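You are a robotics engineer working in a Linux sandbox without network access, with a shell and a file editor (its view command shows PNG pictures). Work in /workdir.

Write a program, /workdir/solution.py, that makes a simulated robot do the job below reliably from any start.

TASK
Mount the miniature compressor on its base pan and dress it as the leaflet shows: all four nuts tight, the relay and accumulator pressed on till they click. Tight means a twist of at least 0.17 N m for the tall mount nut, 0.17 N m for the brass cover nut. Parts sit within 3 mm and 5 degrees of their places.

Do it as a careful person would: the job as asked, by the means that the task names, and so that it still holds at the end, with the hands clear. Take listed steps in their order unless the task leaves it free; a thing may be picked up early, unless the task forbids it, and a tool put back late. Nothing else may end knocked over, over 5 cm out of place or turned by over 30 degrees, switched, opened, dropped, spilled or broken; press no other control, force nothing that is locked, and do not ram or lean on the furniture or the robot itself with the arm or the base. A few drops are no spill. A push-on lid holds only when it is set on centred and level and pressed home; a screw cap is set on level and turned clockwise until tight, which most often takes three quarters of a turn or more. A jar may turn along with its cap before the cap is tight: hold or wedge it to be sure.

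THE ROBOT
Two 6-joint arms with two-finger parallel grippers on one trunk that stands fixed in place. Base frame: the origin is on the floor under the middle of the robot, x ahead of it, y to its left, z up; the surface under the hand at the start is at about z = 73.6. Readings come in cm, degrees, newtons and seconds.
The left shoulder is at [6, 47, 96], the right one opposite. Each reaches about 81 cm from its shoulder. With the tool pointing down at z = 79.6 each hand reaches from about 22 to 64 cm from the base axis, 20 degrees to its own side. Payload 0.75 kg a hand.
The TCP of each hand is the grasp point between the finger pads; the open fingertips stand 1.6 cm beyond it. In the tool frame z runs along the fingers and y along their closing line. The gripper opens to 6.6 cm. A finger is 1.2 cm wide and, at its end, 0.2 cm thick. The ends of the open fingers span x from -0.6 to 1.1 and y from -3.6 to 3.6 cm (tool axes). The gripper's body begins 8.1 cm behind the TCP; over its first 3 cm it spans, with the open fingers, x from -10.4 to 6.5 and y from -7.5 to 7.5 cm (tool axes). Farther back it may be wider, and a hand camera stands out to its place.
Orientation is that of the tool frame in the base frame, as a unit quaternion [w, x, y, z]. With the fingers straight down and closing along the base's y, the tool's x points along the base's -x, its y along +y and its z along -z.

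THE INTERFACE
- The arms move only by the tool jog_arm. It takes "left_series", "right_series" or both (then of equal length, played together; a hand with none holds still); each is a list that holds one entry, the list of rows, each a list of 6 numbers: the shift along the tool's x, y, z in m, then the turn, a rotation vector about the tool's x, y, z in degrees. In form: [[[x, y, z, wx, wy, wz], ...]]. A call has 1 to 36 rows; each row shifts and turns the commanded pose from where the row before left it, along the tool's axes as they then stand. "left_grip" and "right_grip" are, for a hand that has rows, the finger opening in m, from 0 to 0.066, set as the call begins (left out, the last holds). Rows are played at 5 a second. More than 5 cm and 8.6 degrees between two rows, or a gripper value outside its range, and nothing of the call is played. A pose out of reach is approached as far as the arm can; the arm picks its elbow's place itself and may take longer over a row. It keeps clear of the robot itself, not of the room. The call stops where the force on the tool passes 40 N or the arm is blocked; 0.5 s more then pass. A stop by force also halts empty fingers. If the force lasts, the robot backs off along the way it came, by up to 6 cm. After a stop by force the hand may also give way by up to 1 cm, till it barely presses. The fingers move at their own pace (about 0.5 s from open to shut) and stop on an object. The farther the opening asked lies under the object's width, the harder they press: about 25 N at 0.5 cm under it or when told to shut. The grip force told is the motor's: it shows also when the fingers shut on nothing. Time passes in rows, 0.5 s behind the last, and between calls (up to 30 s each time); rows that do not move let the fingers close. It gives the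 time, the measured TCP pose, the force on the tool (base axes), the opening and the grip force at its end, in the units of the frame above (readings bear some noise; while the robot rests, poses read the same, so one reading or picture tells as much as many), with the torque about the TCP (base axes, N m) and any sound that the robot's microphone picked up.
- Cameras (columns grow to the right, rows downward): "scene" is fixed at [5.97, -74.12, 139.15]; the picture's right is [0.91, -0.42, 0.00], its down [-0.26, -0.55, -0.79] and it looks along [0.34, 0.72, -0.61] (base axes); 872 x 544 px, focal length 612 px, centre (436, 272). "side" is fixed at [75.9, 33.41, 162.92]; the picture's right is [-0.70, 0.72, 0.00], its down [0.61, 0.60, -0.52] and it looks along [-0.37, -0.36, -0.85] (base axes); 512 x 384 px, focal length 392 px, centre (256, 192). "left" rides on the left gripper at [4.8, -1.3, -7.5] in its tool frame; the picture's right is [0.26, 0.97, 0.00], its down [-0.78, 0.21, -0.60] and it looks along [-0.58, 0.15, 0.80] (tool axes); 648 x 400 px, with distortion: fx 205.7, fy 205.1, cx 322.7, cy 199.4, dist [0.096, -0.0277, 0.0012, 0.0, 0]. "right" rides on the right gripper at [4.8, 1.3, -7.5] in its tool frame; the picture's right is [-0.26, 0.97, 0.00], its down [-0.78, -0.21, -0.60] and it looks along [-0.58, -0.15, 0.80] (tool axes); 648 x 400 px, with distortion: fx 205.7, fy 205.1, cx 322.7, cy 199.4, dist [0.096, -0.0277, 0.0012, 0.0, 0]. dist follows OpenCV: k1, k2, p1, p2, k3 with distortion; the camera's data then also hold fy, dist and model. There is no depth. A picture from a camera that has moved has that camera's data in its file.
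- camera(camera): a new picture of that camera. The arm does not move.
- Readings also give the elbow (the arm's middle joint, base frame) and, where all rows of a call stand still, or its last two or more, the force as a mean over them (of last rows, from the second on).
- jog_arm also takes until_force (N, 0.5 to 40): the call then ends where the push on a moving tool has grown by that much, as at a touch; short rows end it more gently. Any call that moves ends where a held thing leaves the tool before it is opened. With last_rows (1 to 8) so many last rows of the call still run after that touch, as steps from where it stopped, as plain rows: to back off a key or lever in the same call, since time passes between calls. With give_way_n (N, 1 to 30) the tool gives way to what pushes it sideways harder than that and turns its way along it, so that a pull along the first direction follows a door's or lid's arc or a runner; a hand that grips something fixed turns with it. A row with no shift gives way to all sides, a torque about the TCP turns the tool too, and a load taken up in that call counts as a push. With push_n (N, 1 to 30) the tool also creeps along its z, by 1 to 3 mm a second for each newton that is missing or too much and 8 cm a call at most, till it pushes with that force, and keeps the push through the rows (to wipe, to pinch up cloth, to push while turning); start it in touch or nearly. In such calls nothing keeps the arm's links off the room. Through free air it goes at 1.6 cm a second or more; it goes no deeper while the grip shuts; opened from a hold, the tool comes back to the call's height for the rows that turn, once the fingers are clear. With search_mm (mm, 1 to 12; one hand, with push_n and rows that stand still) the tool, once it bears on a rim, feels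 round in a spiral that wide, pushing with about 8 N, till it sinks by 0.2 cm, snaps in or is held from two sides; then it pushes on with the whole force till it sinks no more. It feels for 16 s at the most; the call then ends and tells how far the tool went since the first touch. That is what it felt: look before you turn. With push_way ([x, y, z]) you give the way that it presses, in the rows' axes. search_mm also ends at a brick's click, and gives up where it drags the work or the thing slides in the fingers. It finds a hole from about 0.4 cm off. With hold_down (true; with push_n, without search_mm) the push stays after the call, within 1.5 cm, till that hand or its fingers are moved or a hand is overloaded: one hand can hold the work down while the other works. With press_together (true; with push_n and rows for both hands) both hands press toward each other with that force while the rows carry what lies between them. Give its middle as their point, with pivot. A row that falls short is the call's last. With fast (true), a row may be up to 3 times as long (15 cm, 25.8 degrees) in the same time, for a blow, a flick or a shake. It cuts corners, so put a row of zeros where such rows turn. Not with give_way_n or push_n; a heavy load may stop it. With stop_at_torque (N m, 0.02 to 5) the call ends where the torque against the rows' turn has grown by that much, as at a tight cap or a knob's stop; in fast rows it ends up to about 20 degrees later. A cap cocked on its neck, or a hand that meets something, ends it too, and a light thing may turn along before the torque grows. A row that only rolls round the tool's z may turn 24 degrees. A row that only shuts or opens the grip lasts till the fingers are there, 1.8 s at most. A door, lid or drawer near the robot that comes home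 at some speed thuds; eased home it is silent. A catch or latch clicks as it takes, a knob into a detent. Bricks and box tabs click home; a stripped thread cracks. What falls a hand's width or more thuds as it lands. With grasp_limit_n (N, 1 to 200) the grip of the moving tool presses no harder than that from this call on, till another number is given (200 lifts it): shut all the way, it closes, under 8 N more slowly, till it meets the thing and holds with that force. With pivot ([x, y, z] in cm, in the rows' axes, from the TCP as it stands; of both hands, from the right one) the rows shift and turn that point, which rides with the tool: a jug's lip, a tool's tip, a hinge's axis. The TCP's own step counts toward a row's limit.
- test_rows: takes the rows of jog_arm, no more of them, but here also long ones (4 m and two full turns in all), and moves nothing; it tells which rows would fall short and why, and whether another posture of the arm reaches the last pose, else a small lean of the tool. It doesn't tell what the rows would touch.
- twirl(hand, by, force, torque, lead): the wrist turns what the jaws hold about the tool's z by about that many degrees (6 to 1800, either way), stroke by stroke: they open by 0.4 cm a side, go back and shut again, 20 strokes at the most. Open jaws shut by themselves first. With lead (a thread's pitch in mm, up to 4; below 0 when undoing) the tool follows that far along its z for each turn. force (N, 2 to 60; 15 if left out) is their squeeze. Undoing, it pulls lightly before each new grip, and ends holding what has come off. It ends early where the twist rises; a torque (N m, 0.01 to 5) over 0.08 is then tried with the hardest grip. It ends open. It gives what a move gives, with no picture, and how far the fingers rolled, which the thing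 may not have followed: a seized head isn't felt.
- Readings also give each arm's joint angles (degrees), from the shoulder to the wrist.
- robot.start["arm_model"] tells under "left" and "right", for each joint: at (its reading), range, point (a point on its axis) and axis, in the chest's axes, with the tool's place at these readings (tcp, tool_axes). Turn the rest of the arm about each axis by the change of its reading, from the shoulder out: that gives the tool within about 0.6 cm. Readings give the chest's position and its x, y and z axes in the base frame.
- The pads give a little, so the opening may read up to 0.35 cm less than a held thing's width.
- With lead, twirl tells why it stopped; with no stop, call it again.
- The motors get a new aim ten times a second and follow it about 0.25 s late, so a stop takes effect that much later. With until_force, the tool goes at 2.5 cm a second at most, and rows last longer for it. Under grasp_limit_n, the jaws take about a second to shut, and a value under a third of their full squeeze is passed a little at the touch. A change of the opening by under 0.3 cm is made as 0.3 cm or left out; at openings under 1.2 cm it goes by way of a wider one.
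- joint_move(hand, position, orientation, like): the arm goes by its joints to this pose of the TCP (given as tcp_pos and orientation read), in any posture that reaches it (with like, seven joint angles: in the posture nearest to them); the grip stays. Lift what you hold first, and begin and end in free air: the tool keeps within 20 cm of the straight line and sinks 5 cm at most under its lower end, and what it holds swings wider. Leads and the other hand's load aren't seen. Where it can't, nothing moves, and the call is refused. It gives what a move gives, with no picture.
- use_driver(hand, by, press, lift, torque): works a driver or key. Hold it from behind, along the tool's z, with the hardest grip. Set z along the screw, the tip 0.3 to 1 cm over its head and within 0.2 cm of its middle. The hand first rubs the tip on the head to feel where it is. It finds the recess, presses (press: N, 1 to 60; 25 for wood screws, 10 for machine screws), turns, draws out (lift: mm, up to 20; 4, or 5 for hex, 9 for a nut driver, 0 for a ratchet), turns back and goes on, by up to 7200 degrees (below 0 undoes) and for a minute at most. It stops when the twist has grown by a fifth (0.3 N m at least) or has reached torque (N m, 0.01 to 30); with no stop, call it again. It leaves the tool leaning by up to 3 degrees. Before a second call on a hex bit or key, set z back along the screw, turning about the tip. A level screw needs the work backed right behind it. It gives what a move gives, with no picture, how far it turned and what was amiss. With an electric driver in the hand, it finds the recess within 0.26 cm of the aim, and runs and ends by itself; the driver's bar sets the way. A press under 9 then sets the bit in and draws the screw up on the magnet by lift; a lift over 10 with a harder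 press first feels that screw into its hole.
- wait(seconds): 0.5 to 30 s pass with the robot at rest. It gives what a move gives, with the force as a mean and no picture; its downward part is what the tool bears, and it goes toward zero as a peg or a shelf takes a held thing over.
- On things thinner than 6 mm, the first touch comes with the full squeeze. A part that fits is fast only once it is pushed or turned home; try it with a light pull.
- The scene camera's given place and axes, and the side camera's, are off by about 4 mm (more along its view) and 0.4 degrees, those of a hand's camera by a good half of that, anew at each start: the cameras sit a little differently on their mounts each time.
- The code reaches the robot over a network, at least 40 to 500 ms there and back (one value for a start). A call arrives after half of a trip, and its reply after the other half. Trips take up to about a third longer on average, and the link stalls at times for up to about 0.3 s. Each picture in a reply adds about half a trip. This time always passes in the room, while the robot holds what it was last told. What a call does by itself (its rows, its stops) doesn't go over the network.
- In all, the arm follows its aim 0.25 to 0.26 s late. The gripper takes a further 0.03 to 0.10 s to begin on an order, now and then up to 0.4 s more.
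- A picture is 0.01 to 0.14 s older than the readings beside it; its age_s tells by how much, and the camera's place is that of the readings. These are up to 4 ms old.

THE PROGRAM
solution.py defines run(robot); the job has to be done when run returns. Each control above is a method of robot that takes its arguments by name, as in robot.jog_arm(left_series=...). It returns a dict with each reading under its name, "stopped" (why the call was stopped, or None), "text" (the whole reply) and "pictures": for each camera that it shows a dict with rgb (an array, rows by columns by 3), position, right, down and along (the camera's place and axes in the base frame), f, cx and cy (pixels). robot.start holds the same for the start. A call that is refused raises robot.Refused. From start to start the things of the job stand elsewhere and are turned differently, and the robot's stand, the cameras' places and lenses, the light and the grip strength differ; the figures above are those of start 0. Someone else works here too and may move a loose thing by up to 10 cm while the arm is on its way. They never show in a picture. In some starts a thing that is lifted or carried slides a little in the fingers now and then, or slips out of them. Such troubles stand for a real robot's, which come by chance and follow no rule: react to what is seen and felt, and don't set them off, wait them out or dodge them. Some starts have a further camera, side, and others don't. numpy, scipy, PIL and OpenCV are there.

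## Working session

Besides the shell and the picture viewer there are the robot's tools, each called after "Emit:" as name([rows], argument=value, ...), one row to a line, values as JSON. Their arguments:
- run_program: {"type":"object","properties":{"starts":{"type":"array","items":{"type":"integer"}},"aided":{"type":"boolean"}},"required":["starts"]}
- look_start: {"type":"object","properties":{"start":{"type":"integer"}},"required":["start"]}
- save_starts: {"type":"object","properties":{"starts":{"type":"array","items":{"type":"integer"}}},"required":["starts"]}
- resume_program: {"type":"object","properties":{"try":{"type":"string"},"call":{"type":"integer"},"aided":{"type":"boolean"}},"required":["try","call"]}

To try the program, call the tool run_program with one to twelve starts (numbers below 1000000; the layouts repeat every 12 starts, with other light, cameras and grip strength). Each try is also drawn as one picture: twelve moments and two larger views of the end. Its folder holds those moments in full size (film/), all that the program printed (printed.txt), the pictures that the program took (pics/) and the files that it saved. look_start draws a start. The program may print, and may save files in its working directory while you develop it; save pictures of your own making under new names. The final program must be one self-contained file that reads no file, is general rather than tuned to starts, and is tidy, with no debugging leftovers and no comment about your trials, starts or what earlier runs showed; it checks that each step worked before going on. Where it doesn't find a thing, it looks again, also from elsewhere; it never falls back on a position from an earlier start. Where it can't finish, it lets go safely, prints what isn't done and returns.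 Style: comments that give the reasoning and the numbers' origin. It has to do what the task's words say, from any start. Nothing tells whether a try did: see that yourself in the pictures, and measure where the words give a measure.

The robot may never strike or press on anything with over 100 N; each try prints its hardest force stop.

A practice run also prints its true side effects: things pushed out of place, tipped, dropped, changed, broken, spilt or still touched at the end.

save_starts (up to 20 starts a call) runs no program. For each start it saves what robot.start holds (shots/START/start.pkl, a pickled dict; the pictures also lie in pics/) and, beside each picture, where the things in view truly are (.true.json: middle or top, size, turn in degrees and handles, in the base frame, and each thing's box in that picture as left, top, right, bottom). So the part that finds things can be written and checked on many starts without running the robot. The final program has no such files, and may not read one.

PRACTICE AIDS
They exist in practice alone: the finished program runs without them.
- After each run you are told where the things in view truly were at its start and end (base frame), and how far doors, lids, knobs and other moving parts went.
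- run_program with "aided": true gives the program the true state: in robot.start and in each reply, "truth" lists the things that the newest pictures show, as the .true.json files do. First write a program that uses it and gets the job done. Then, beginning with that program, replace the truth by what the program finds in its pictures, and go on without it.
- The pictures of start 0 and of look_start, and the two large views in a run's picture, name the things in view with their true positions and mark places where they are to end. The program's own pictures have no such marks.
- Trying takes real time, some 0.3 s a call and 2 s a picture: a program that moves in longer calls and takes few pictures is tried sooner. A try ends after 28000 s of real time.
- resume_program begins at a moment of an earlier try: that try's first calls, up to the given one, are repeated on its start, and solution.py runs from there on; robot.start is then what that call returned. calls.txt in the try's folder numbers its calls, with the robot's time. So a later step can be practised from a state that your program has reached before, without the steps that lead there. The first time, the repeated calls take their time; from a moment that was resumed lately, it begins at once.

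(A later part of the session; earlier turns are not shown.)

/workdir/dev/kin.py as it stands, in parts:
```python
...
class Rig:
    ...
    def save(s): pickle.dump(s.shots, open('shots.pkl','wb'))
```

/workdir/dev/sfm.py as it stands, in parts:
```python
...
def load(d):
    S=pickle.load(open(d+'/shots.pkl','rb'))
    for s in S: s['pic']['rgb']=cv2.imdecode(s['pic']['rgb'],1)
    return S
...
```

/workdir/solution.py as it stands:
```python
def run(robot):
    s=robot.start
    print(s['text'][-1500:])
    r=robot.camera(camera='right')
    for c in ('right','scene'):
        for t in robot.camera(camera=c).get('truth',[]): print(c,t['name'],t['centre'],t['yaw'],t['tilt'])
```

Emit:
resume_program(try="041_start88", call=106, aided=true)

```text
start 88: the program ran to its end; ended at 279 s after 3 calls; force stops 0; side effects: none; picture: runs/044_start88/film.png
truly, at the start (base frame, cm): miniature compressor middle [46.7, -39.8, 80.6], turned -103.0 degrees; black rubber mount middle [35.5, 2.9, 75.4], turned 4.0 degrees; red rubber bush middle [38.8, 11.8, 75.6], turned 148.0 degrees; black rubber mount middle [58.1, 2.1, 75.7], turned -6.0 degrees; red rubber bush middle [44.4, 21.7, 75.6], turned -146.0 degrees; black rubber mount middle [58.3, 18.2, 75.7], turned -54.0 degrees; red rubber bush middle [62.4, 6.8, 75.6], turned -81.0 degrees; overload protector middle [33.0, -34.7, 75.8], turned -167.0 degrees; round terminal cover middle [25.2, -37.5, 76.0], turned -169.0 degrees; tall mount nut middle [51.1, 10.4, 76.1], turned -115.0 degrees; tall mount nut middle [64.4, 17.6, 76.1], turned -81.0 degrees; tall mount nut middle [39.2, -4.5, 76.1], turned 156.0 degrees; suction accumulator middle [28.5, -22.9, 76.0], turned 165.0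 degrees; blue start relay middle [42.6, 16.9, 75.9], turned -129.0 degrees; brass cover nut middle [37.2, -36.1, 75.6], turned 166.0 degrees; beige kit board middle [47.2, -14.8, 75.1], turned -103.0 degrees
truly, at the end (base frame, cm): miniature compressor middle [46.7, -39.8, 80.6], turned -103.0 degrees; black rubber mount middle [35.5, 2.9, 75.4], turned 4.0 degrees; red rubber bush middle [38.8, 11.8, 75.6], turned 148.0 degrees; black rubber mount middle [58.1, 2.1, 75.7], turned -6.0 degrees; red rubber bush middle [44.4, 21.7, 75.6], turned -146.0 degrees; black rubber mount middle [58.3, 18.2, 75.7], turned -54.0 degrees; red rubber bush middle [62.4, 6.8, 75.6], turned -81.0 degrees; overload protector middle [33.0, -34.7, 75.8], turned -167.0 degrees; round terminal cover middle [25.2, -37.5, 76.0], turned -169.0 degrees; tall mount nut middle [51.1, 10.4, 76.1], turned -115.0 degrees; tall mount nut middle [64.4, 17.6, 76.1], turned -81.0 degrees; tall mount nut middle [49.7, -49.3, 76.1], turned 94.0 degrees; suction accumulator middle [28.6, -22.6, 75.9], turned 131.0 degrees; blue start relay middle [42.6, 16.9, 75.9], turned -129.0 degrees; brass cover nut middle [37.2, -36.1, 75.6], turned 166.0 degrees; folded work shirt middle [36.7, -71.3, 76.8], turned -102.0 degrees
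clock: 277.3
left_tcp_pos: [34.62, 10.8, 105.3]
left_orientation: [0.006, 0.07, 0.993, 0.098]
left_force: [-4.2, 5.4, -1.7]
left_mean force: [-3.79, 5.58, -2.76]
left_moment: [-0.09, -0.03, -0.02]
left_gripper_width: 6.6
left_grip_force: 0.1
left_joint angles: [54.9, 28.2, 0.0, 51.7, -7.9, 108.4, 44.9]
left_elbow: [17.2, 31.07, 119.6]
right_tcp_pos: [33.16, -51.83, 109.4]
right_orientation: [0.005, 0.088, 0.996, 0.001]
right_force: [3.6, -0.4, 1.7]
right_mean force: [3.69, -0.65, 1.41]
right_moment: [0.03, -0.12, 0.01]
right_gripper_width: 3.84
right_grip_force: 0.0
right_joint angles: [-10.2, -15.9, 0.0, 100.4, 0.2, 94.9, -0.1]
right_elbow: [3.59, -46.61, 126.49]
left joints allow a turn about the tool's z of: [220.0, -130.0]
chest position: [-0.0, 0.0, 96.01]
chest axes: [[1.0, 0.0, 0.0], [0.0, 1.0, 0.0], [0.0, 0.0, 1.0]]
right miniature compressor [46.7, -39.8, 80.6] -103.0 0
right black rubber mount [35.5, 2.9, 75.4] 4.0 26
right red rubber bush [38.8, 11.8, 75.6] 148.0 0
right black rubber mount [58.1, 2.1, 75.7] -6.0 0
right red rubber bush [44.4, 21.7, 75.6] -146.0 0
right black rubber mount [58.3, 18.2, 75.7] -54.0 0
right red rubber bush [62.4, 6.8, 75.6] -81.0 0
right overload protector [33.0, -34.7, 75.8] -167.0 0
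right round terminal cover [25.2, -37.5, 76.0] -169.0 12
right tall mount nut [51.1, 10.4, 76.1] -115.0 0
right tall mount nut [64.4, 17.6, 76.1] -81.0 0
right tall mount nut [49.7, -49.3, 76.1] 94.0 0
right suction accumulator [28.6, -22.6, 75.9] 131.0 75
right blue start relay [42.6, 16.9, 75.9] -129.0 0
right brass cover nut [37.2, -36.1, 75.6] 166.0 0
right folded work shirt [36.7, -71.3, 76.8] -102.0 0
scene miniature compressor [46.7, -39.8, 80.6] -103.0 0
scene black rubber mount [35.5, 2.9, 75.4] 4.0 26
scene red rubber bush [38.8, 11.8, 75.6] 148.0 0
scene black rubber mount [58.1, 2.1, 75.7] -6.0 0
scene red rubber bush [44.4, 21.7, 75.6] -146.0 0
scene black rubber mount [58.3, 18.2, 75.7] -54.0 0
scene red rubber bush [62.4, 6.8, 75.6] -81.0 0
scene overload protector [33.0, -34.7, 75.8] -167.0 0
scene round terminal cover [25.2, -37.5, 76.0] -169.0 12
scene tall mount nut [51.1, 10.4, 76.1] -115.0 0
scene tall mount nut [64.4, 17.6, 76.1] -81.0 0
scene tall mount nut [49.7, -49.3, 76.1] 94.0 0
scene suction accumulator [28.6, -22.6, 75.9] 131.0 75
scene blue start relay [42.6, 16.9, 75.9] -129.0 0
scene brass cover nut [37.2, -36.1, 75.6] 166.0 0
scene folded work shirt [36.7, -71.3, 76.8] -102.0 0
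```

```bash
cd /workdir && wc -l solution.py final_041.py && cp final_041.py solution.py && wc -l solution.py && python3 -m py_compile solution.py && ls runs | tail -20
```

```text
     6 solution.py
  2534 final_041.py
  2540 total
2534 solution.py
040_start79
040_start80
040_start81
040_start82
040_start83
041_start84
041_start85
041_start86
041_start87
041_start88
041_start89
041_start90
041_start91
041_start92
041_start93
041_start94
041_start95
042_start88
043_start88
044_start88
```

View /workdir/runs/041_start86/film.png

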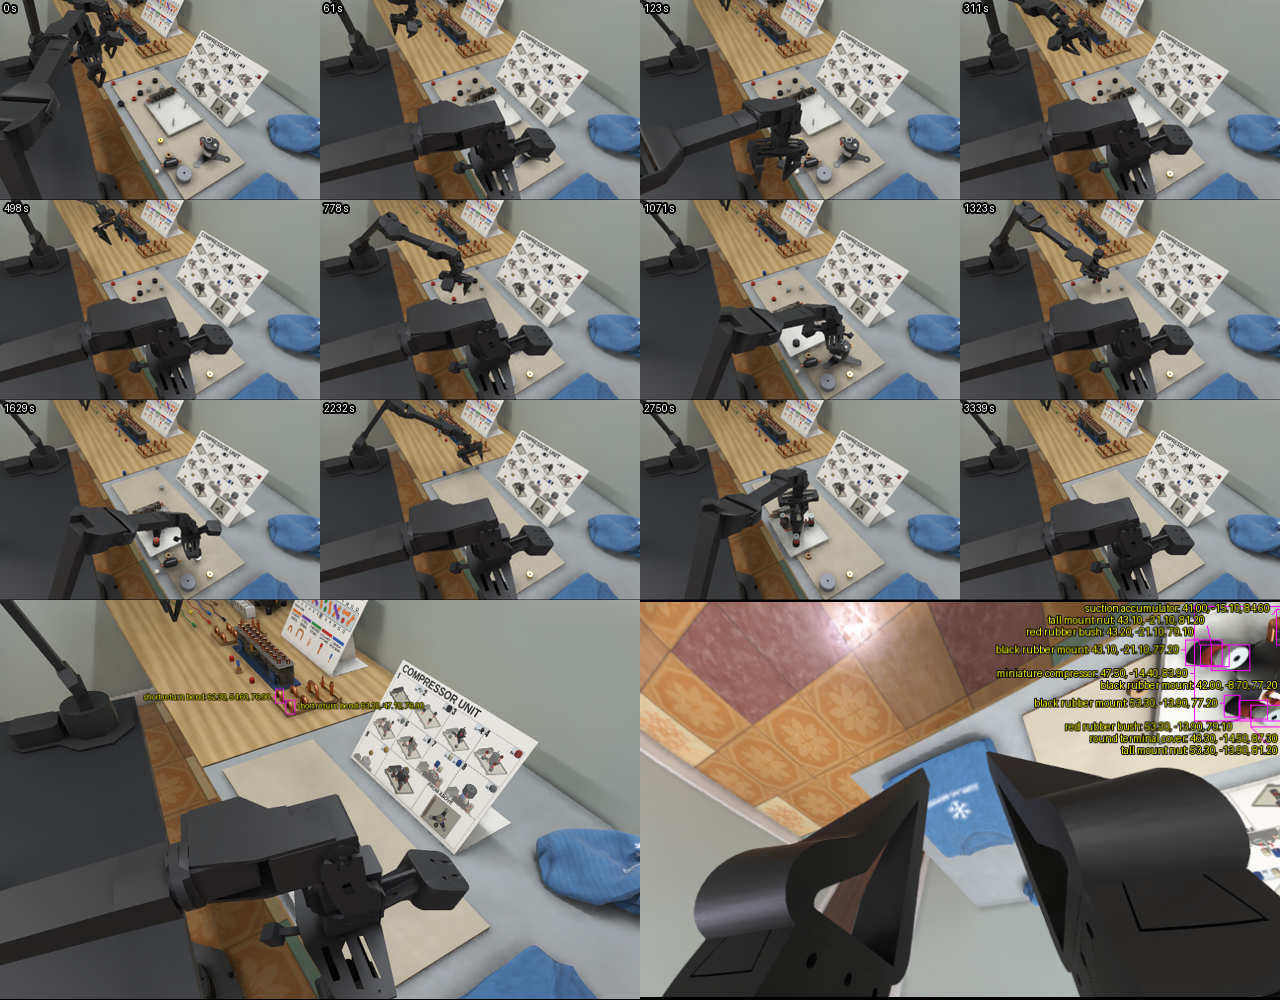

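```bash
cd /workdir/runs/041_start86 && ls && cat printed.txt | tail -30 && ls pics | grep png | tail -14 && tail -40 calls.txt | cut -c1-220
```

```text
calls.txt
film
film.png
pics
printed.txt
solution.py
Step 1 of 15: the rubber mount is in place.
Step 2 of 15: the rubber mount is in place.
Step 3 of 15: the rubber mount is in place.
Step 4 of 15: the compressor is in place.
Step 5 of 15: the red bush is in place.
Step 6 of 15: the red bush is in place.
Step 7 of 15: the red bush is in place.
Step 8 of 15: the tall nut is in place.
Step 9 of 15: the tall nut is in place.
Step 10 of 15: the tall nut is in place.
Step 11 of 15: the accumulator is in place.
Step 12 of 15: the protector is in place.
Step 13 of 15: the relay is in place.
Step 14 of 15: the cover is in place.
Step 15 of 15: the brass nut is in place.
The compressor is mounted and dressed.
880_right.png
889_right.png
891_right.png
912_right.png
914_right.png
953_right.png
955_right.png
970_right.png
974_left.png
976_left.png
978_left.png
981_left.png
984_left.png
994_left.png
1618 3255.2 s jog_arm
1619 3260.7 s jog_arm
1620 3262.3 s jog_arm
1621 3265.8 s jog_arm
1622 3267.2 s jog_arm
1623 3269.9 s jog_arm
1624 3276.3 s jog_arm
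1625 3277.9 s jog_arm
1626 3281.3 s jog_arm
1627 3282.8 s jog_arm
1628 3285.2 s jog_arm
1629 3295.2 s jog_arm
1630 3296.1 s joint_move
1631 3297.7 s jog_arm
1632 3299.1 s jog_arm
1633 3300.5 s jog_arm
1634 3301.5 s jog_arm
1635 3301.7 s camera
1636 3303.9 s jog_arm
1637 3304.0 s camera
1638 3305.6 s jog_arm
1639 3306.8 s jog_arm
1640 3308.2 s jog_arm
1641 3309.8 s jog_arm
1642 3311.2 s jog_arm
1643 3312.7 s jog_arm
1644 3314.1 s jog_arm
1645 3315.5 s jog_arm
1646 3316.9 s jog_arm
1647 3318.4 s jog_arm
1648 3319.8 s jog_arm
1649 3321.2 s jog_arm
1650 3322.6 s jog_arm
1651 3324.0 s jog_arm
1652 3325.5 s jog_arm
1653 3326.9 s jog_arm
1654 3329.1 s jog_arm
1655 3329.2 s camera
1656 3337.1 s jog_arm
1657 3339.2 s jog_arm
```

```bash
cd /workdir/runs/041_start86 && ls pics | grep png | sort -n | tail -10 && python3 - <<'E'
import glob,os
from PIL import Image
f=sorted(glob.glob('pics/*.png'),key=lambda p:int(os.path.basename(p).split('_')[0]))[-6:]
W=Image.new('RGB',(648*2,400*3))
for i,p in enumerate(f):
    W.paste(Image.open(p).convert('RGB').resize((648,400)),((i%2)*648,(i//2)*400))
W.save('/tmp/s86.png');print(f)
E
```

```text
1625_right.png
1627_right.png
1630_right.png
1637_right.png
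1639_right.png
1665_right.png
1667_right.png
1706_right.png
1708_right.png
1726_right.png
['pics/1639_right.png', 'pics/1665_right.png', 'pics/1667_right.png', 'pics/1706_right.png', 'pics/1708_right.png', 'pics/1726_right.png']
```

View /tmp/s86.png

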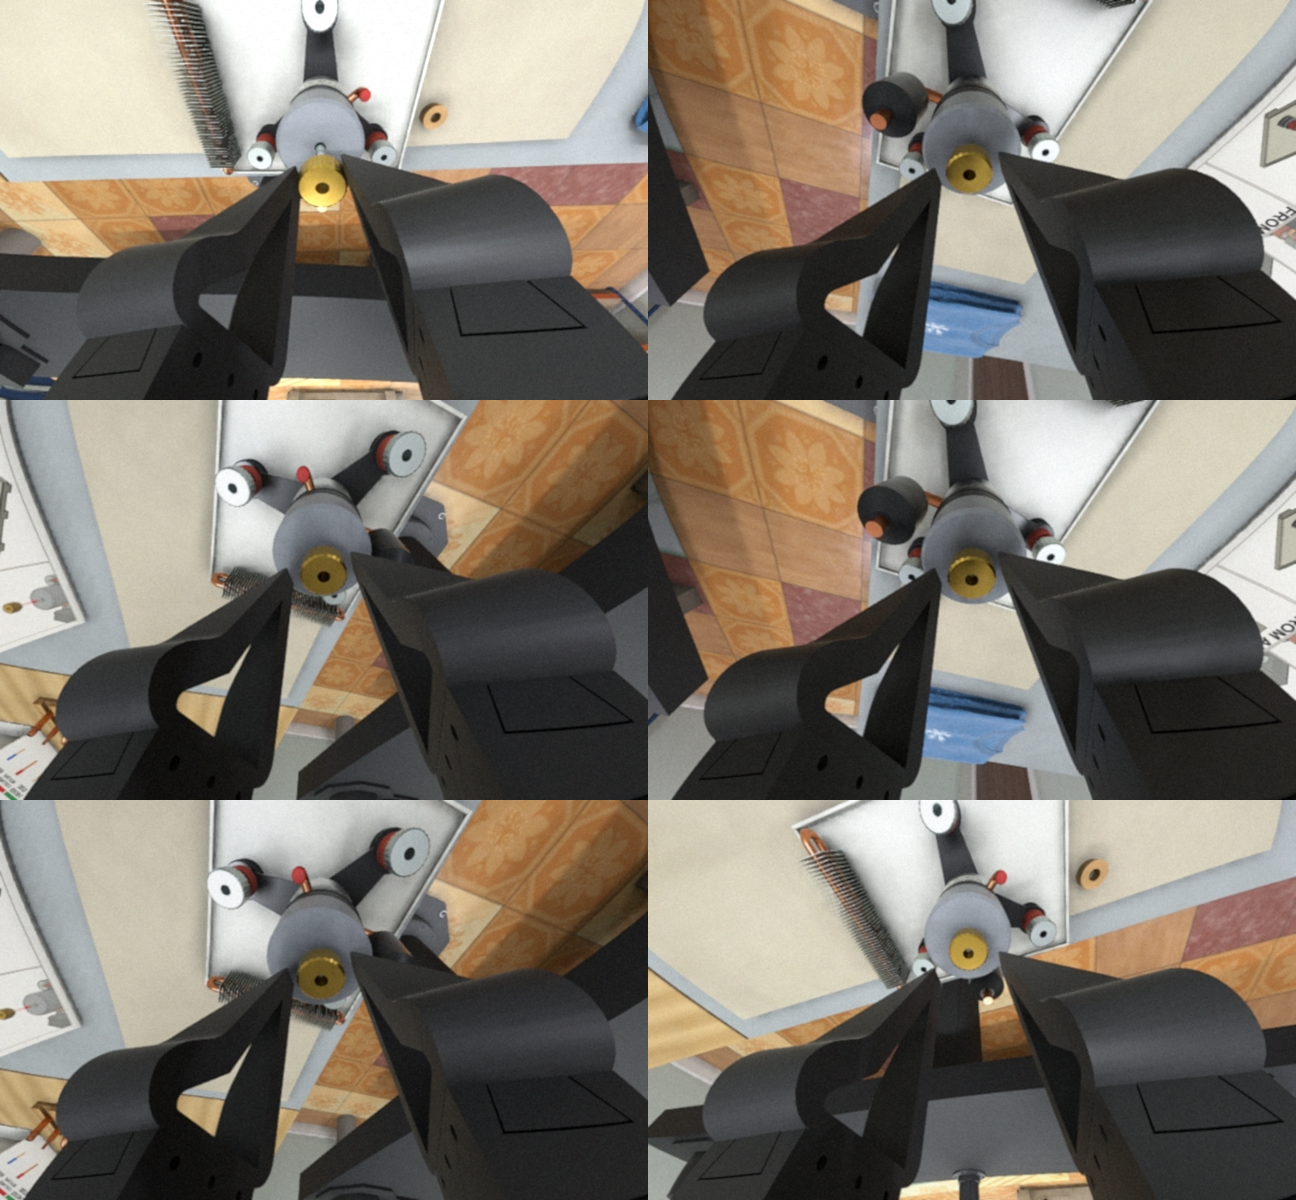

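```bash
cd /workdir && ls shots | head -30 && python3 - <<'E'
import json,glob
for p in sorted(glob.glob('shots/2/pics/*.true.json'))[:1]+sorted(glob.glob('shots/2/*.true.json'))[:1]:
    print(p)
for p in sorted(glob.glob('shots/2/**/*scene*.true.json',recursive=True))[:1]:
    d=json.load(open(p))
    for t in (d if isinstance(d,list) else d.get('things',d)):
        print(str(t)[:200])
E
ls src; wc -l src/*
```

```text
0
1
10
1000
1001
1002
1003
1004
1005
1006
1007
1008
1009
1010
1011
1012
1013
1014
1015
1016
1017
1018
1019
11
12
13
14
15
16
17
shots/2/pics/000_left.true.json
{'name': 'miniature compressor', 'centre': [60.1, -33.5, 79.9], 'size': [15.2, 14.6, 11.6], 'yaw': 107.0, 'tilt': 0, 'foot_top_z': [74.1, 85.7], 'handles': [[61.4, -33.1, 79.6]], 'box': [536, 354, 655
{'name': 'black rubber mount', 'centre': [36.3, 8.9, 74.6], 'size': [3.0, 3.0, 1.8], 'yaw': 174.0, 'tilt': 22, 'foot_top_z': [73.1, 76.1], 'box': [300, 278, 321, 299]}
{'name': 'red rubber bush', 'centre': [36.6, 25.6, 74.9], 'size': [2.3, 2.3, 1.6], 'yaw': -62.0, 'tilt': 0, 'foot_top_z': [74.1, 75.7], 'box': [283, 231, 296, 245]}
{'name': 'black rubber mount', 'centre': [58.8, 18.5, 75.0], 'size': [3.0, 3.0, 1.8], 'yaw': -67.0, 'tilt': 0, 'foot_top_z': [74.1, 75.9], 'box': [407, 223, 424, 240]}
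{'name': 'red rubber bush', 'centre': [50.3, 20.4, 74.9], 'size': [2.3, 2.3, 1.6], 'yaw': 87.0, 'tilt': 0, 'foot_top_z': [74.1, 75.7], 'box': [363, 229, 376, 243]}
{'name': 'black rubber mount', 'centre': [47.7, 12.0, 75.0], 'size': [3.0, 3.0, 1.8], 'yaw': 124.0, 'tilt': 0, 'foot_top_z': [74.1, 75.9], 'box': [361, 253, 379, 271]}
{'name': 'red rubber bush', 'centre': [43.4, 9.2, 74.9], 'size': [2.3, 2.3, 1.6], 'yaw': 20.0, 'tilt': 0, 'foot_top_z': [74.1, 75.7], 'box': [344, 269, 358, 284]}
{'name': 'overload protector', 'centre': [38.9, -32.0, 74.2], 'size': [1.7, 1.7, 2.0], 'yaw': -85.0, 'tilt': 0, 'foot_top_z': [73.2, 75.2], 'box': [412, 463, 427, 485]}
{'name': 'round terminal cover', 'centre': [47.5, -37.5, 75.6], 'size': [5.8, 5.8, 3.0], 'yaw': 97.0, 'tilt': 0, 'foot_top_z': [74.1, 77.1], 'box': [481, 450, 534, 508]}
{'name': 'tall mount nut', 'centre': [65.1, 30.6, 74.5], 'size': [2.5, 2.5, 2.6], 'yaw': 3.0, 'tilt': 0, 'foot_top_z': [73.2, 75.8], 'box': [416, 191, 428, 207]}
{'name': 'tall mount nut', 'centre': [52.7, 12.2, 75.4], 'size': [2.5, 2.5, 2.6], 'yaw': -56.0, 'tilt': 0, 'foot_top_z': [74.1, 76.7], 'box': [389, 243, 404, 262]}
{'name': 'tall mount nut', 'centre': [59.7, 10.8, 75.4], 'size': [2.5, 2.5, 2.6], 'yaw': 105.0, 'tilt': 0, 'foot_top_z': [74.1, 76.7], 'box': [429, 239, 444, 252]}
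{'name': 'suction accumulator', 'centre': [45.0, -31.4, 75.7], 'size': [3.2, 3.2, 8.2], 'yaw': 88.0, 'tilt': 90, 'foot_top_z': [74.1, 77.3], 'box': [431, 428, 498, 463]}
{'name': 'blue start relay', 'centre': [45.0, 32.9, 74.2], 'size': [2.1, 2.1, 2.1], 'yaw': -18.0, 'tilt': 180, 'foot_top_z': [73.2, 75.3], 'box': [318, 207, 330, 221]}
{'name': 'brass cover nut', 'centre': [45.6, -19.9, 74.9], 'size': [2.4, 2.4, 1.6], 'yaw': 38.0, 'tilt': 0, 'foot_top_z': [74.1, 75.7], 'box': [422, 376, 441, 395]}
{'name': 'beige kit board', 'centre': [54.1, -8.1, 74.3], 'size': [72.0, 29.0, 2.3], 'yaw': -83.0, 'tilt': 0, 'foot_top_z': [73.2, 75.5], 'box': [284, 205, 703, 544]}
10_geometry.py
20_gripper.py
30_arm.py
40_views.py
50_shapes.py
55_fitting.py
60_room.py
65_finding.py
70_hands.py
80_assembly.py
   170 src/10_geometry.py
    71 src/20_gripper.py
   279 src/30_arm.py
   183 src/40_views.py
   200 src/50_shapes.py
   151 src/55_fitting.py
   193 src/60_room.py
   249 src/65_finding.py
   474 src/70_hands.py
   591 src/80_assembly.py
  2561 total
```

```bash
cd /workdir && sed -n 1,330p solution.py
```

```text
"""Mount the miniature compressor on its base pan and dress it, in the order of the leaflet.

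The fingertips lie some millimetres and up to 6 degrees from where they are read, while the seats
leave about 1 mm of play. So the program
1. surveys the table with both hand cameras, and calibrates the arms from these pictures;
2. finds the board, the pan and the parts by fitting edge models to the same pictures;
3. clears a way for the pan and draws it to where an upright hand can turn all four nuts;
4. for each part looks at it and at its seat from near, takes it (by way of the board if it has to
   change hands or be turned over), seats it, presses it till it clicks or turns it till it is
   tight, and looks whether it sits.
A step that fails is begun again from a fresh look.
"""

import functools
import itertools
import math
import re

import cv2
import numpy as np
from scipy import ndimage, spatial

HANDS = ("left", "right")
UP = np.array([0.0, 0.0, 1.0])


class Trouble(Exception):
    """A step did not work out; the caller looks again and retries, or gives the job up."""


# ---------------------------------------------------------------------------------------------
# Rigid geometry. Lengths are cm, angles degrees, poses 4 x 4 matrices in the base frame.
# ---------------------------------------------------------------------------------------------

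def rot_x(deg):
    c, s = math.cos(math.radians(deg)), math.sin(math.radians(deg))
    return np.array([[1, 0, 0], [0, c, -s], [0, s, c]])


def rot_y(deg):
    c, s = math.cos(math.radians(deg)), math.sin(math.radians(deg))
    return np.array([[c, 0, s], [0, 1, 0], [-s, 0, c]])


def rot_z(deg):
    c, s = math.cos(math.radians(deg)), math.sin(math.radians(deg))
    return np.array([[c, -s, 0], [s, c, 0], [0, 0, 1]])


def rot(vector):
    """The rotation matrix of a rotation vector."""
    return cv2.Rodrigues(np.radians(np.asarray(vector, float)))[0]


def rotvec(R):
    """The rotation vector of a rotation matrix."""
    v = np.array([R[2, 1] - R[1, 2], R[0, 2] - R[2, 0], R[1, 0] - R[0, 1]]) / 2
    sine, cosine = norm(v), (R[0, 0] + R[1, 1] + R[2, 2] - 1) / 2
    if sine < 1e-9:
        return np.degrees(v if cosine > 0 else cv2.Rodrigues(np.array(R[:3, :3]))[0].ravel())
    return v * (math.degrees(math.atan2(sine, cosine)) / sine)


def pose(R=None, p=(0, 0, 0)):
    T = np.eye(4)
    if R is not None:
        T[:3, :3] = R
    T[:3, 3] = p
    return T


def inverse(T):
    return pose(T[:3, :3].T, -T[:3, :3].T @ T[:3, 3])


def apply(T, points):
    return np.asarray(points, float) @ T[:3, :3].T + T[:3, 3]


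def shifted(T, by):
    return pose(T[:3, :3], T[:3, 3] + by)


def between(A, B, t):
    """The pose a share t of the way from A to B."""
    turn = rotvec(A[:3, :3].T @ B[:3, :3])
    return pose(A[:3, :3] @ rot(turn * t), A[:3, 3] + t * (B[:3, 3] - A[:3, 3]))


def norm(v):
    return math.sqrt(float(np.dot(v, v)))


def unit(v):
    v = np.asarray(v, float)
    return v / np.maximum(np.linalg.norm(v, axis=-1, keepdims=True), 1e-12)


def angle(a, b):
    return math.degrees(math.acos(np.clip(np.dot(unit(a), unit(b)), -1, 1)))


def wrap(deg):
    return (deg + 180) % 360 - 180


def heading(v):
    return math.degrees(math.atan2(v[1], v[0]))


def swing(a, b):
    """The least rotation that takes direction a to direction b."""
    axis = np.cross(a, b)
    if norm(axis) < 1e-9:
        axis = np.cross(a, [1, 0, 0] if abs(a[0]) < 0.9 else [0, 1, 0])
    return rot(unit(axis) * angle(a, b))


# ---------------------------------------------------------------------------------------------
# Kinematics. The link lengths and joint ranges are those of robot.start["arm_model"]; the
# third of its seven joints is fixed and left out here.
# ---------------------------------------------------------------------------------------------

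MIRROR = {"left": -1.0, "right": 1.0}
UPPER_ARM = np.array([5.955, 0.0, 30.0])
FOREARM = 30.0
WRIST_TO_TCP = 19.97
# A few degrees inside the ranges. The elbow is straight at 11 degrees and is kept bent; so is the
# wrist, since the forearm spins where that is straight.
JOINT_LOW = np.array([-170.0, -100.0, 22.0, -170.0, 18.0, -168.0])
JOINT_HIGH = np.array([170.0, 69.0, 165.0, 170.0, 122.0, 168.0])


class Chain:
    """Forward and inverse kinematics of one arm, whose three wrist axes meet in a point."""

    def __init__(self, hand, shoulder):
        self.sign, self.shoulder = MIRROR[hand], np.asarray(shoulder, float)

    def links(self, q):
        """The elbow, the wrist and the tool pose at the joint angles q."""
        R = rot_z(self.sign * q[0]) @ rot_y(q[1])
        elbow = self.shoulder + R @ UPPER_ARM
        R = R @ rot_y(q[2])
        wrist = elbow + FOREARM * R[:, 2]
        R = R @ rot_z(self.sign * q[3]) @ rot_y(q[4]) @ rot_z(self.sign * q[5])
        return elbow, wrist, pose(R, wrist + WRIST_TO_TCP * R[:, 2])

    def forward(self, q):
        return self.links(q)[2]

    def solve(self, T, flipped=False):
        """The joint angles for a tool pose, with the wrist bent one way or (flipped) the
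        other. Toward a pose out of reach the arm is stretched straight."""
        w = T[:3, 3] - WRIST_TO_TCP * T[:3, 2] - self.shoulder
        upper, crank = norm(UPPER_ARM), math.degrees(math.atan2(UPPER_ARM[0], UPPER_ARM[2]))
        cosine = (np.dot(w, w) - upper ** 2 - FOREARM ** 2) / (2 * upper * FOREARM)
        bend = math.acos(max(-1.0, min(1.0, cosine)))
        waist = heading(w)
        shoulder = math.degrees(math.atan2(math.hypot(w[0], w[1]), w[2])
                                - math.atan2(FOREARM * math.sin(bend), upper + FOREARM * math.cos(bend))) - crank
        elbow = math.degrees(bend) + crank
        M = (rot_z(waist) @ rot_y(shoulder + elbow)).T @ T[:3, :3]
        pitch = math.degrees(math.acos(max(-1.0, min(1.0, M[2, 2]))))
        twist, roll = heading(M[:2, 2]), heading((-M[2, 0], M[2, 1]))
        if flipped:
            twist, pitch, roll = wrap(twist + 180), -pitch, wrap(roll + 180)
        return np.array([self.sign * waist, shoulder, elbow, self.sign * twist, pitch, self.sign * roll])


# ---------------------------------------------------------------------------------------------
# Convex bodies, and the gripper as a set of them.
# ---------------------------------------------------------------------------------------------

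class Solid:
    """A convex body: its corners, and its faces as rows (outward normal, offset)."""

    def __init__(self, corners, faces=None):
        self.corners = np.asarray(corners, float)
        if faces is None:
            faces = np.unique(spatial.ConvexHull(self.corners).equations.round(4), axis=0)
        self.faces = faces

    def middle(self):
        return self.corners.mean(0)

    def radius(self):
        return np.linalg.norm(self.corners - self.middle, axis=1).max()

    def at(self, T):
        return Solid(apply(T, self.corners), self.faces @ inverse(T))


def slab(xs, ys, zs):
    return list(itertools.product(xs, ys, zs))


def ring(radius, z, count=12, centre=(0, 0)):
    a = np.arange(count) * (2 * math.pi / count)
    return np.column_stack([centre[0] + radius * np.cos(a), centre[1] + radius * np.sin(a), np.full(count, z)])


def stacked(solids):
    """The faces of several solids in one array, and the row at which each solid begins."""
    return np.vstack([s.faces for s in solids]), np.cumsum([0] + [len(s.faces) for s in solids[:-1]])


def distances(solids, points):
    """For each solid, about how far the nearest of the points is from it."""
    faces, firsts = stacked(solids)
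    return np.maximum.reduceat(faces[:, :3] @ points.T + faces[:, 3:], firsts).min(1, initial=20)


FULLY_OPEN = 6.6
FINGERTIP = 1.6
PAD = np.array([0.32, 0.0, 1.15])    # where the fingers take hold, in the tool frame


@functools.lru_cache(maxsize=None)
def gripper_solids(opening_mm):
    """The gripper in the tool frame, fingers first. The sizes are the robot's data, filled in
    from pictures of one hand taken by the other."""
    solids = []
    for side in (-1, 1):
        def across(*ys):
            return [side * (opening_mm / 20 + y) for y in ys]
        solids.append(Solid(slab((-0.2, 0.85), across(0, 0.2), [FINGERTIP])
                            + slab((-2.75, 2.85), across(0.5, 3.05), (-4.8, -7.3))))
    solids.append(Solid(slab((-4.0, 3.3), (-7.5, 7.5), (-7.3, -11))))      # slide
    solids.append(Solid(slab((3.3, 6.5), (-2.3, 2.3), (-7.1, -10))))       # hand camera
    solids.append(Solid(slab((-12.0, -4.0), (-2.4, 2.4), (-9.6, -15))))    # bracket opposite it
    solids.append(Solid(np.vstack([ring(4.2, -10, 8), ring(4.2, -23, 8)])))  # wrist
    return solids


def gripper(opening):
    return gripper_solids(round(10 * opening))


# ---------------------------------------------------------------------------------------------
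# One arm: its readings, their calibration, and moves that allow for its soft joints.
# ---------------------------------------------------------------------------------------------

# The unknown errors of an arm, with the spread to be expected of each: joint zeros, sag of four
# joints under gravity, the base's shift and lean, the hand camera's turn and shift on its mount.
ERROR_SPREAD = np.array([3.0] * 6 + [0.3] * 4 + [0.3] * 3 + [0.2] * 2 + [0.25] * 3 + [0.3] * 3)
# Measured on the arms in free air: a joint's command leads its reading by its gravity load times
# the first figure, and by the second (friction) in the way it last moved.
GRAVITY_LEAD = np.array([0.0, -1.16, -0.5, -0.4, -0.2, 0.0])
FRICTION_LEAD = np.array([0.08, 0.88, 0.42, 0.12, 0.24, 0.12])
# N m per radian, from how the force readings grow with a joint's lag.
STIFFNESS = np.array([63.0, 260.0, 270.0, 80.0, 100.0, 9.0])
# A row may be 5 cm and 8.6 degrees long, a pure roll 24 degrees.
ROW_SHIFT, ROW_TURN, ROW_ROLL = 4.5, 8.2, 23.0
FULL_GRIP = 200    # the value that lifts the limit on the grip


def gravity_loads(q):
    """The share of its greatest gravity load that each joint bears."""
    upper, fore, twist, pitch = np.radians([q[1] + 11, q[1] + q[2], q[3], q[4]])
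    return np.array([0, 0.6 * (math.sin(upper) + math.sin(fore)), math.sin(fore),
                     -math.sin(pitch) * math.sin(fore) * math.sin(twist),
                     math.cos(pitch) * math.sin(fore) * math.cos(twist) + math.sin(pitch) * math.cos(fore), 0])


def row_count(A, B, shift=ROW_SHIFT, turn=ROW_TURN):
    D = inverse(A) @ B
    return max(1, math.ceil(norm(D[:3, 3]) / shift), math.ceil(norm(rotvec(D)) / turn))


def eased(count):
    """Shares of a way for count full rows, with shorter ones at the ends so that nothing swings."""
    steps = np.array([0.5] + [1.0] * (count - 1) + [0.4, 0.1])
    return np.cumsum(steps) / steps.sum()


class Arm:
    def __init__(self, robot, hand):
        self.robot, self.hand = robot, hand
        self.chain = Chain(hand, [6, -47 * MIRROR[hand], 96])
        self.mounts, self.clicked = [], False
        self.set_errors(np.zeros(len(ERROR_SPREAD)))
        self.note(robot.start)
        self.command = self.q.copy()
        self.command_known = False
        self.way, self.trim = np.zeros(6), np.zeros(6)
        self.held, self.hold, self.taken_from, self.depth_error = None, None, None, 0.0

    # Readings

    def note(self, reply):
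        """The tool's pose is told more finely than the joint angles, so these are taken from it."""
        w, *xyz = reply[self.hand + "_orientation"]
        R = spatial.transform.Rotation.from_quat([*xyz, w]).as_matrix()
        flipped = reply[self.hand + "_joint angles"][5] < 0
        self.q = self.chain.solve(pose(R, reply[self.hand + "_tcp_pos"]), flipped)
        self.opening = reply[self.hand + "_gripper_width"]
        self.force = np.array(reply[self.hand + "_force"], float)
        self.moment = np.array(reply[self.hand + "_moment"], float)
        self.clicked |= bool(re.search("heard.*(snap|click)", reply["text"]))
        self.stopped = bool(reply["stopped"]) or "out of reach" in reply["text"]

    def set_errors(self, errors):
        self.errors = errors
        shoulder = self.chain.shoulder
        self.base = pose(rot([*errors[13:15], 0]), shoulder + errors[10:13]) @ pose(None, -shoulder)
        self.mount_error = pose(rot(errors[15:18]), errors[18:21])

    def joint_errors(self, q):
        """What the joints truly stand beyond their readings q."""
        return self.errors[:6] + gravity_loads(q) * [0, *self.errors[6:10], 0]

    def tool_at(self, q):
        return self.base @ self.chain.forward(q + self.joint_errors(q))

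    def camera_at(self, q):
        return self.tool_at(q) @ self.mount @ self.mount_error

    @property
    def tool(self):
        return self.tool_at(self.q)

    @property
    def weight(self):
        return self.held.kind.weight if self.held else 0.0

    def joints_for(self, T):
        """The readings at which the tool truly stands at T."""
```

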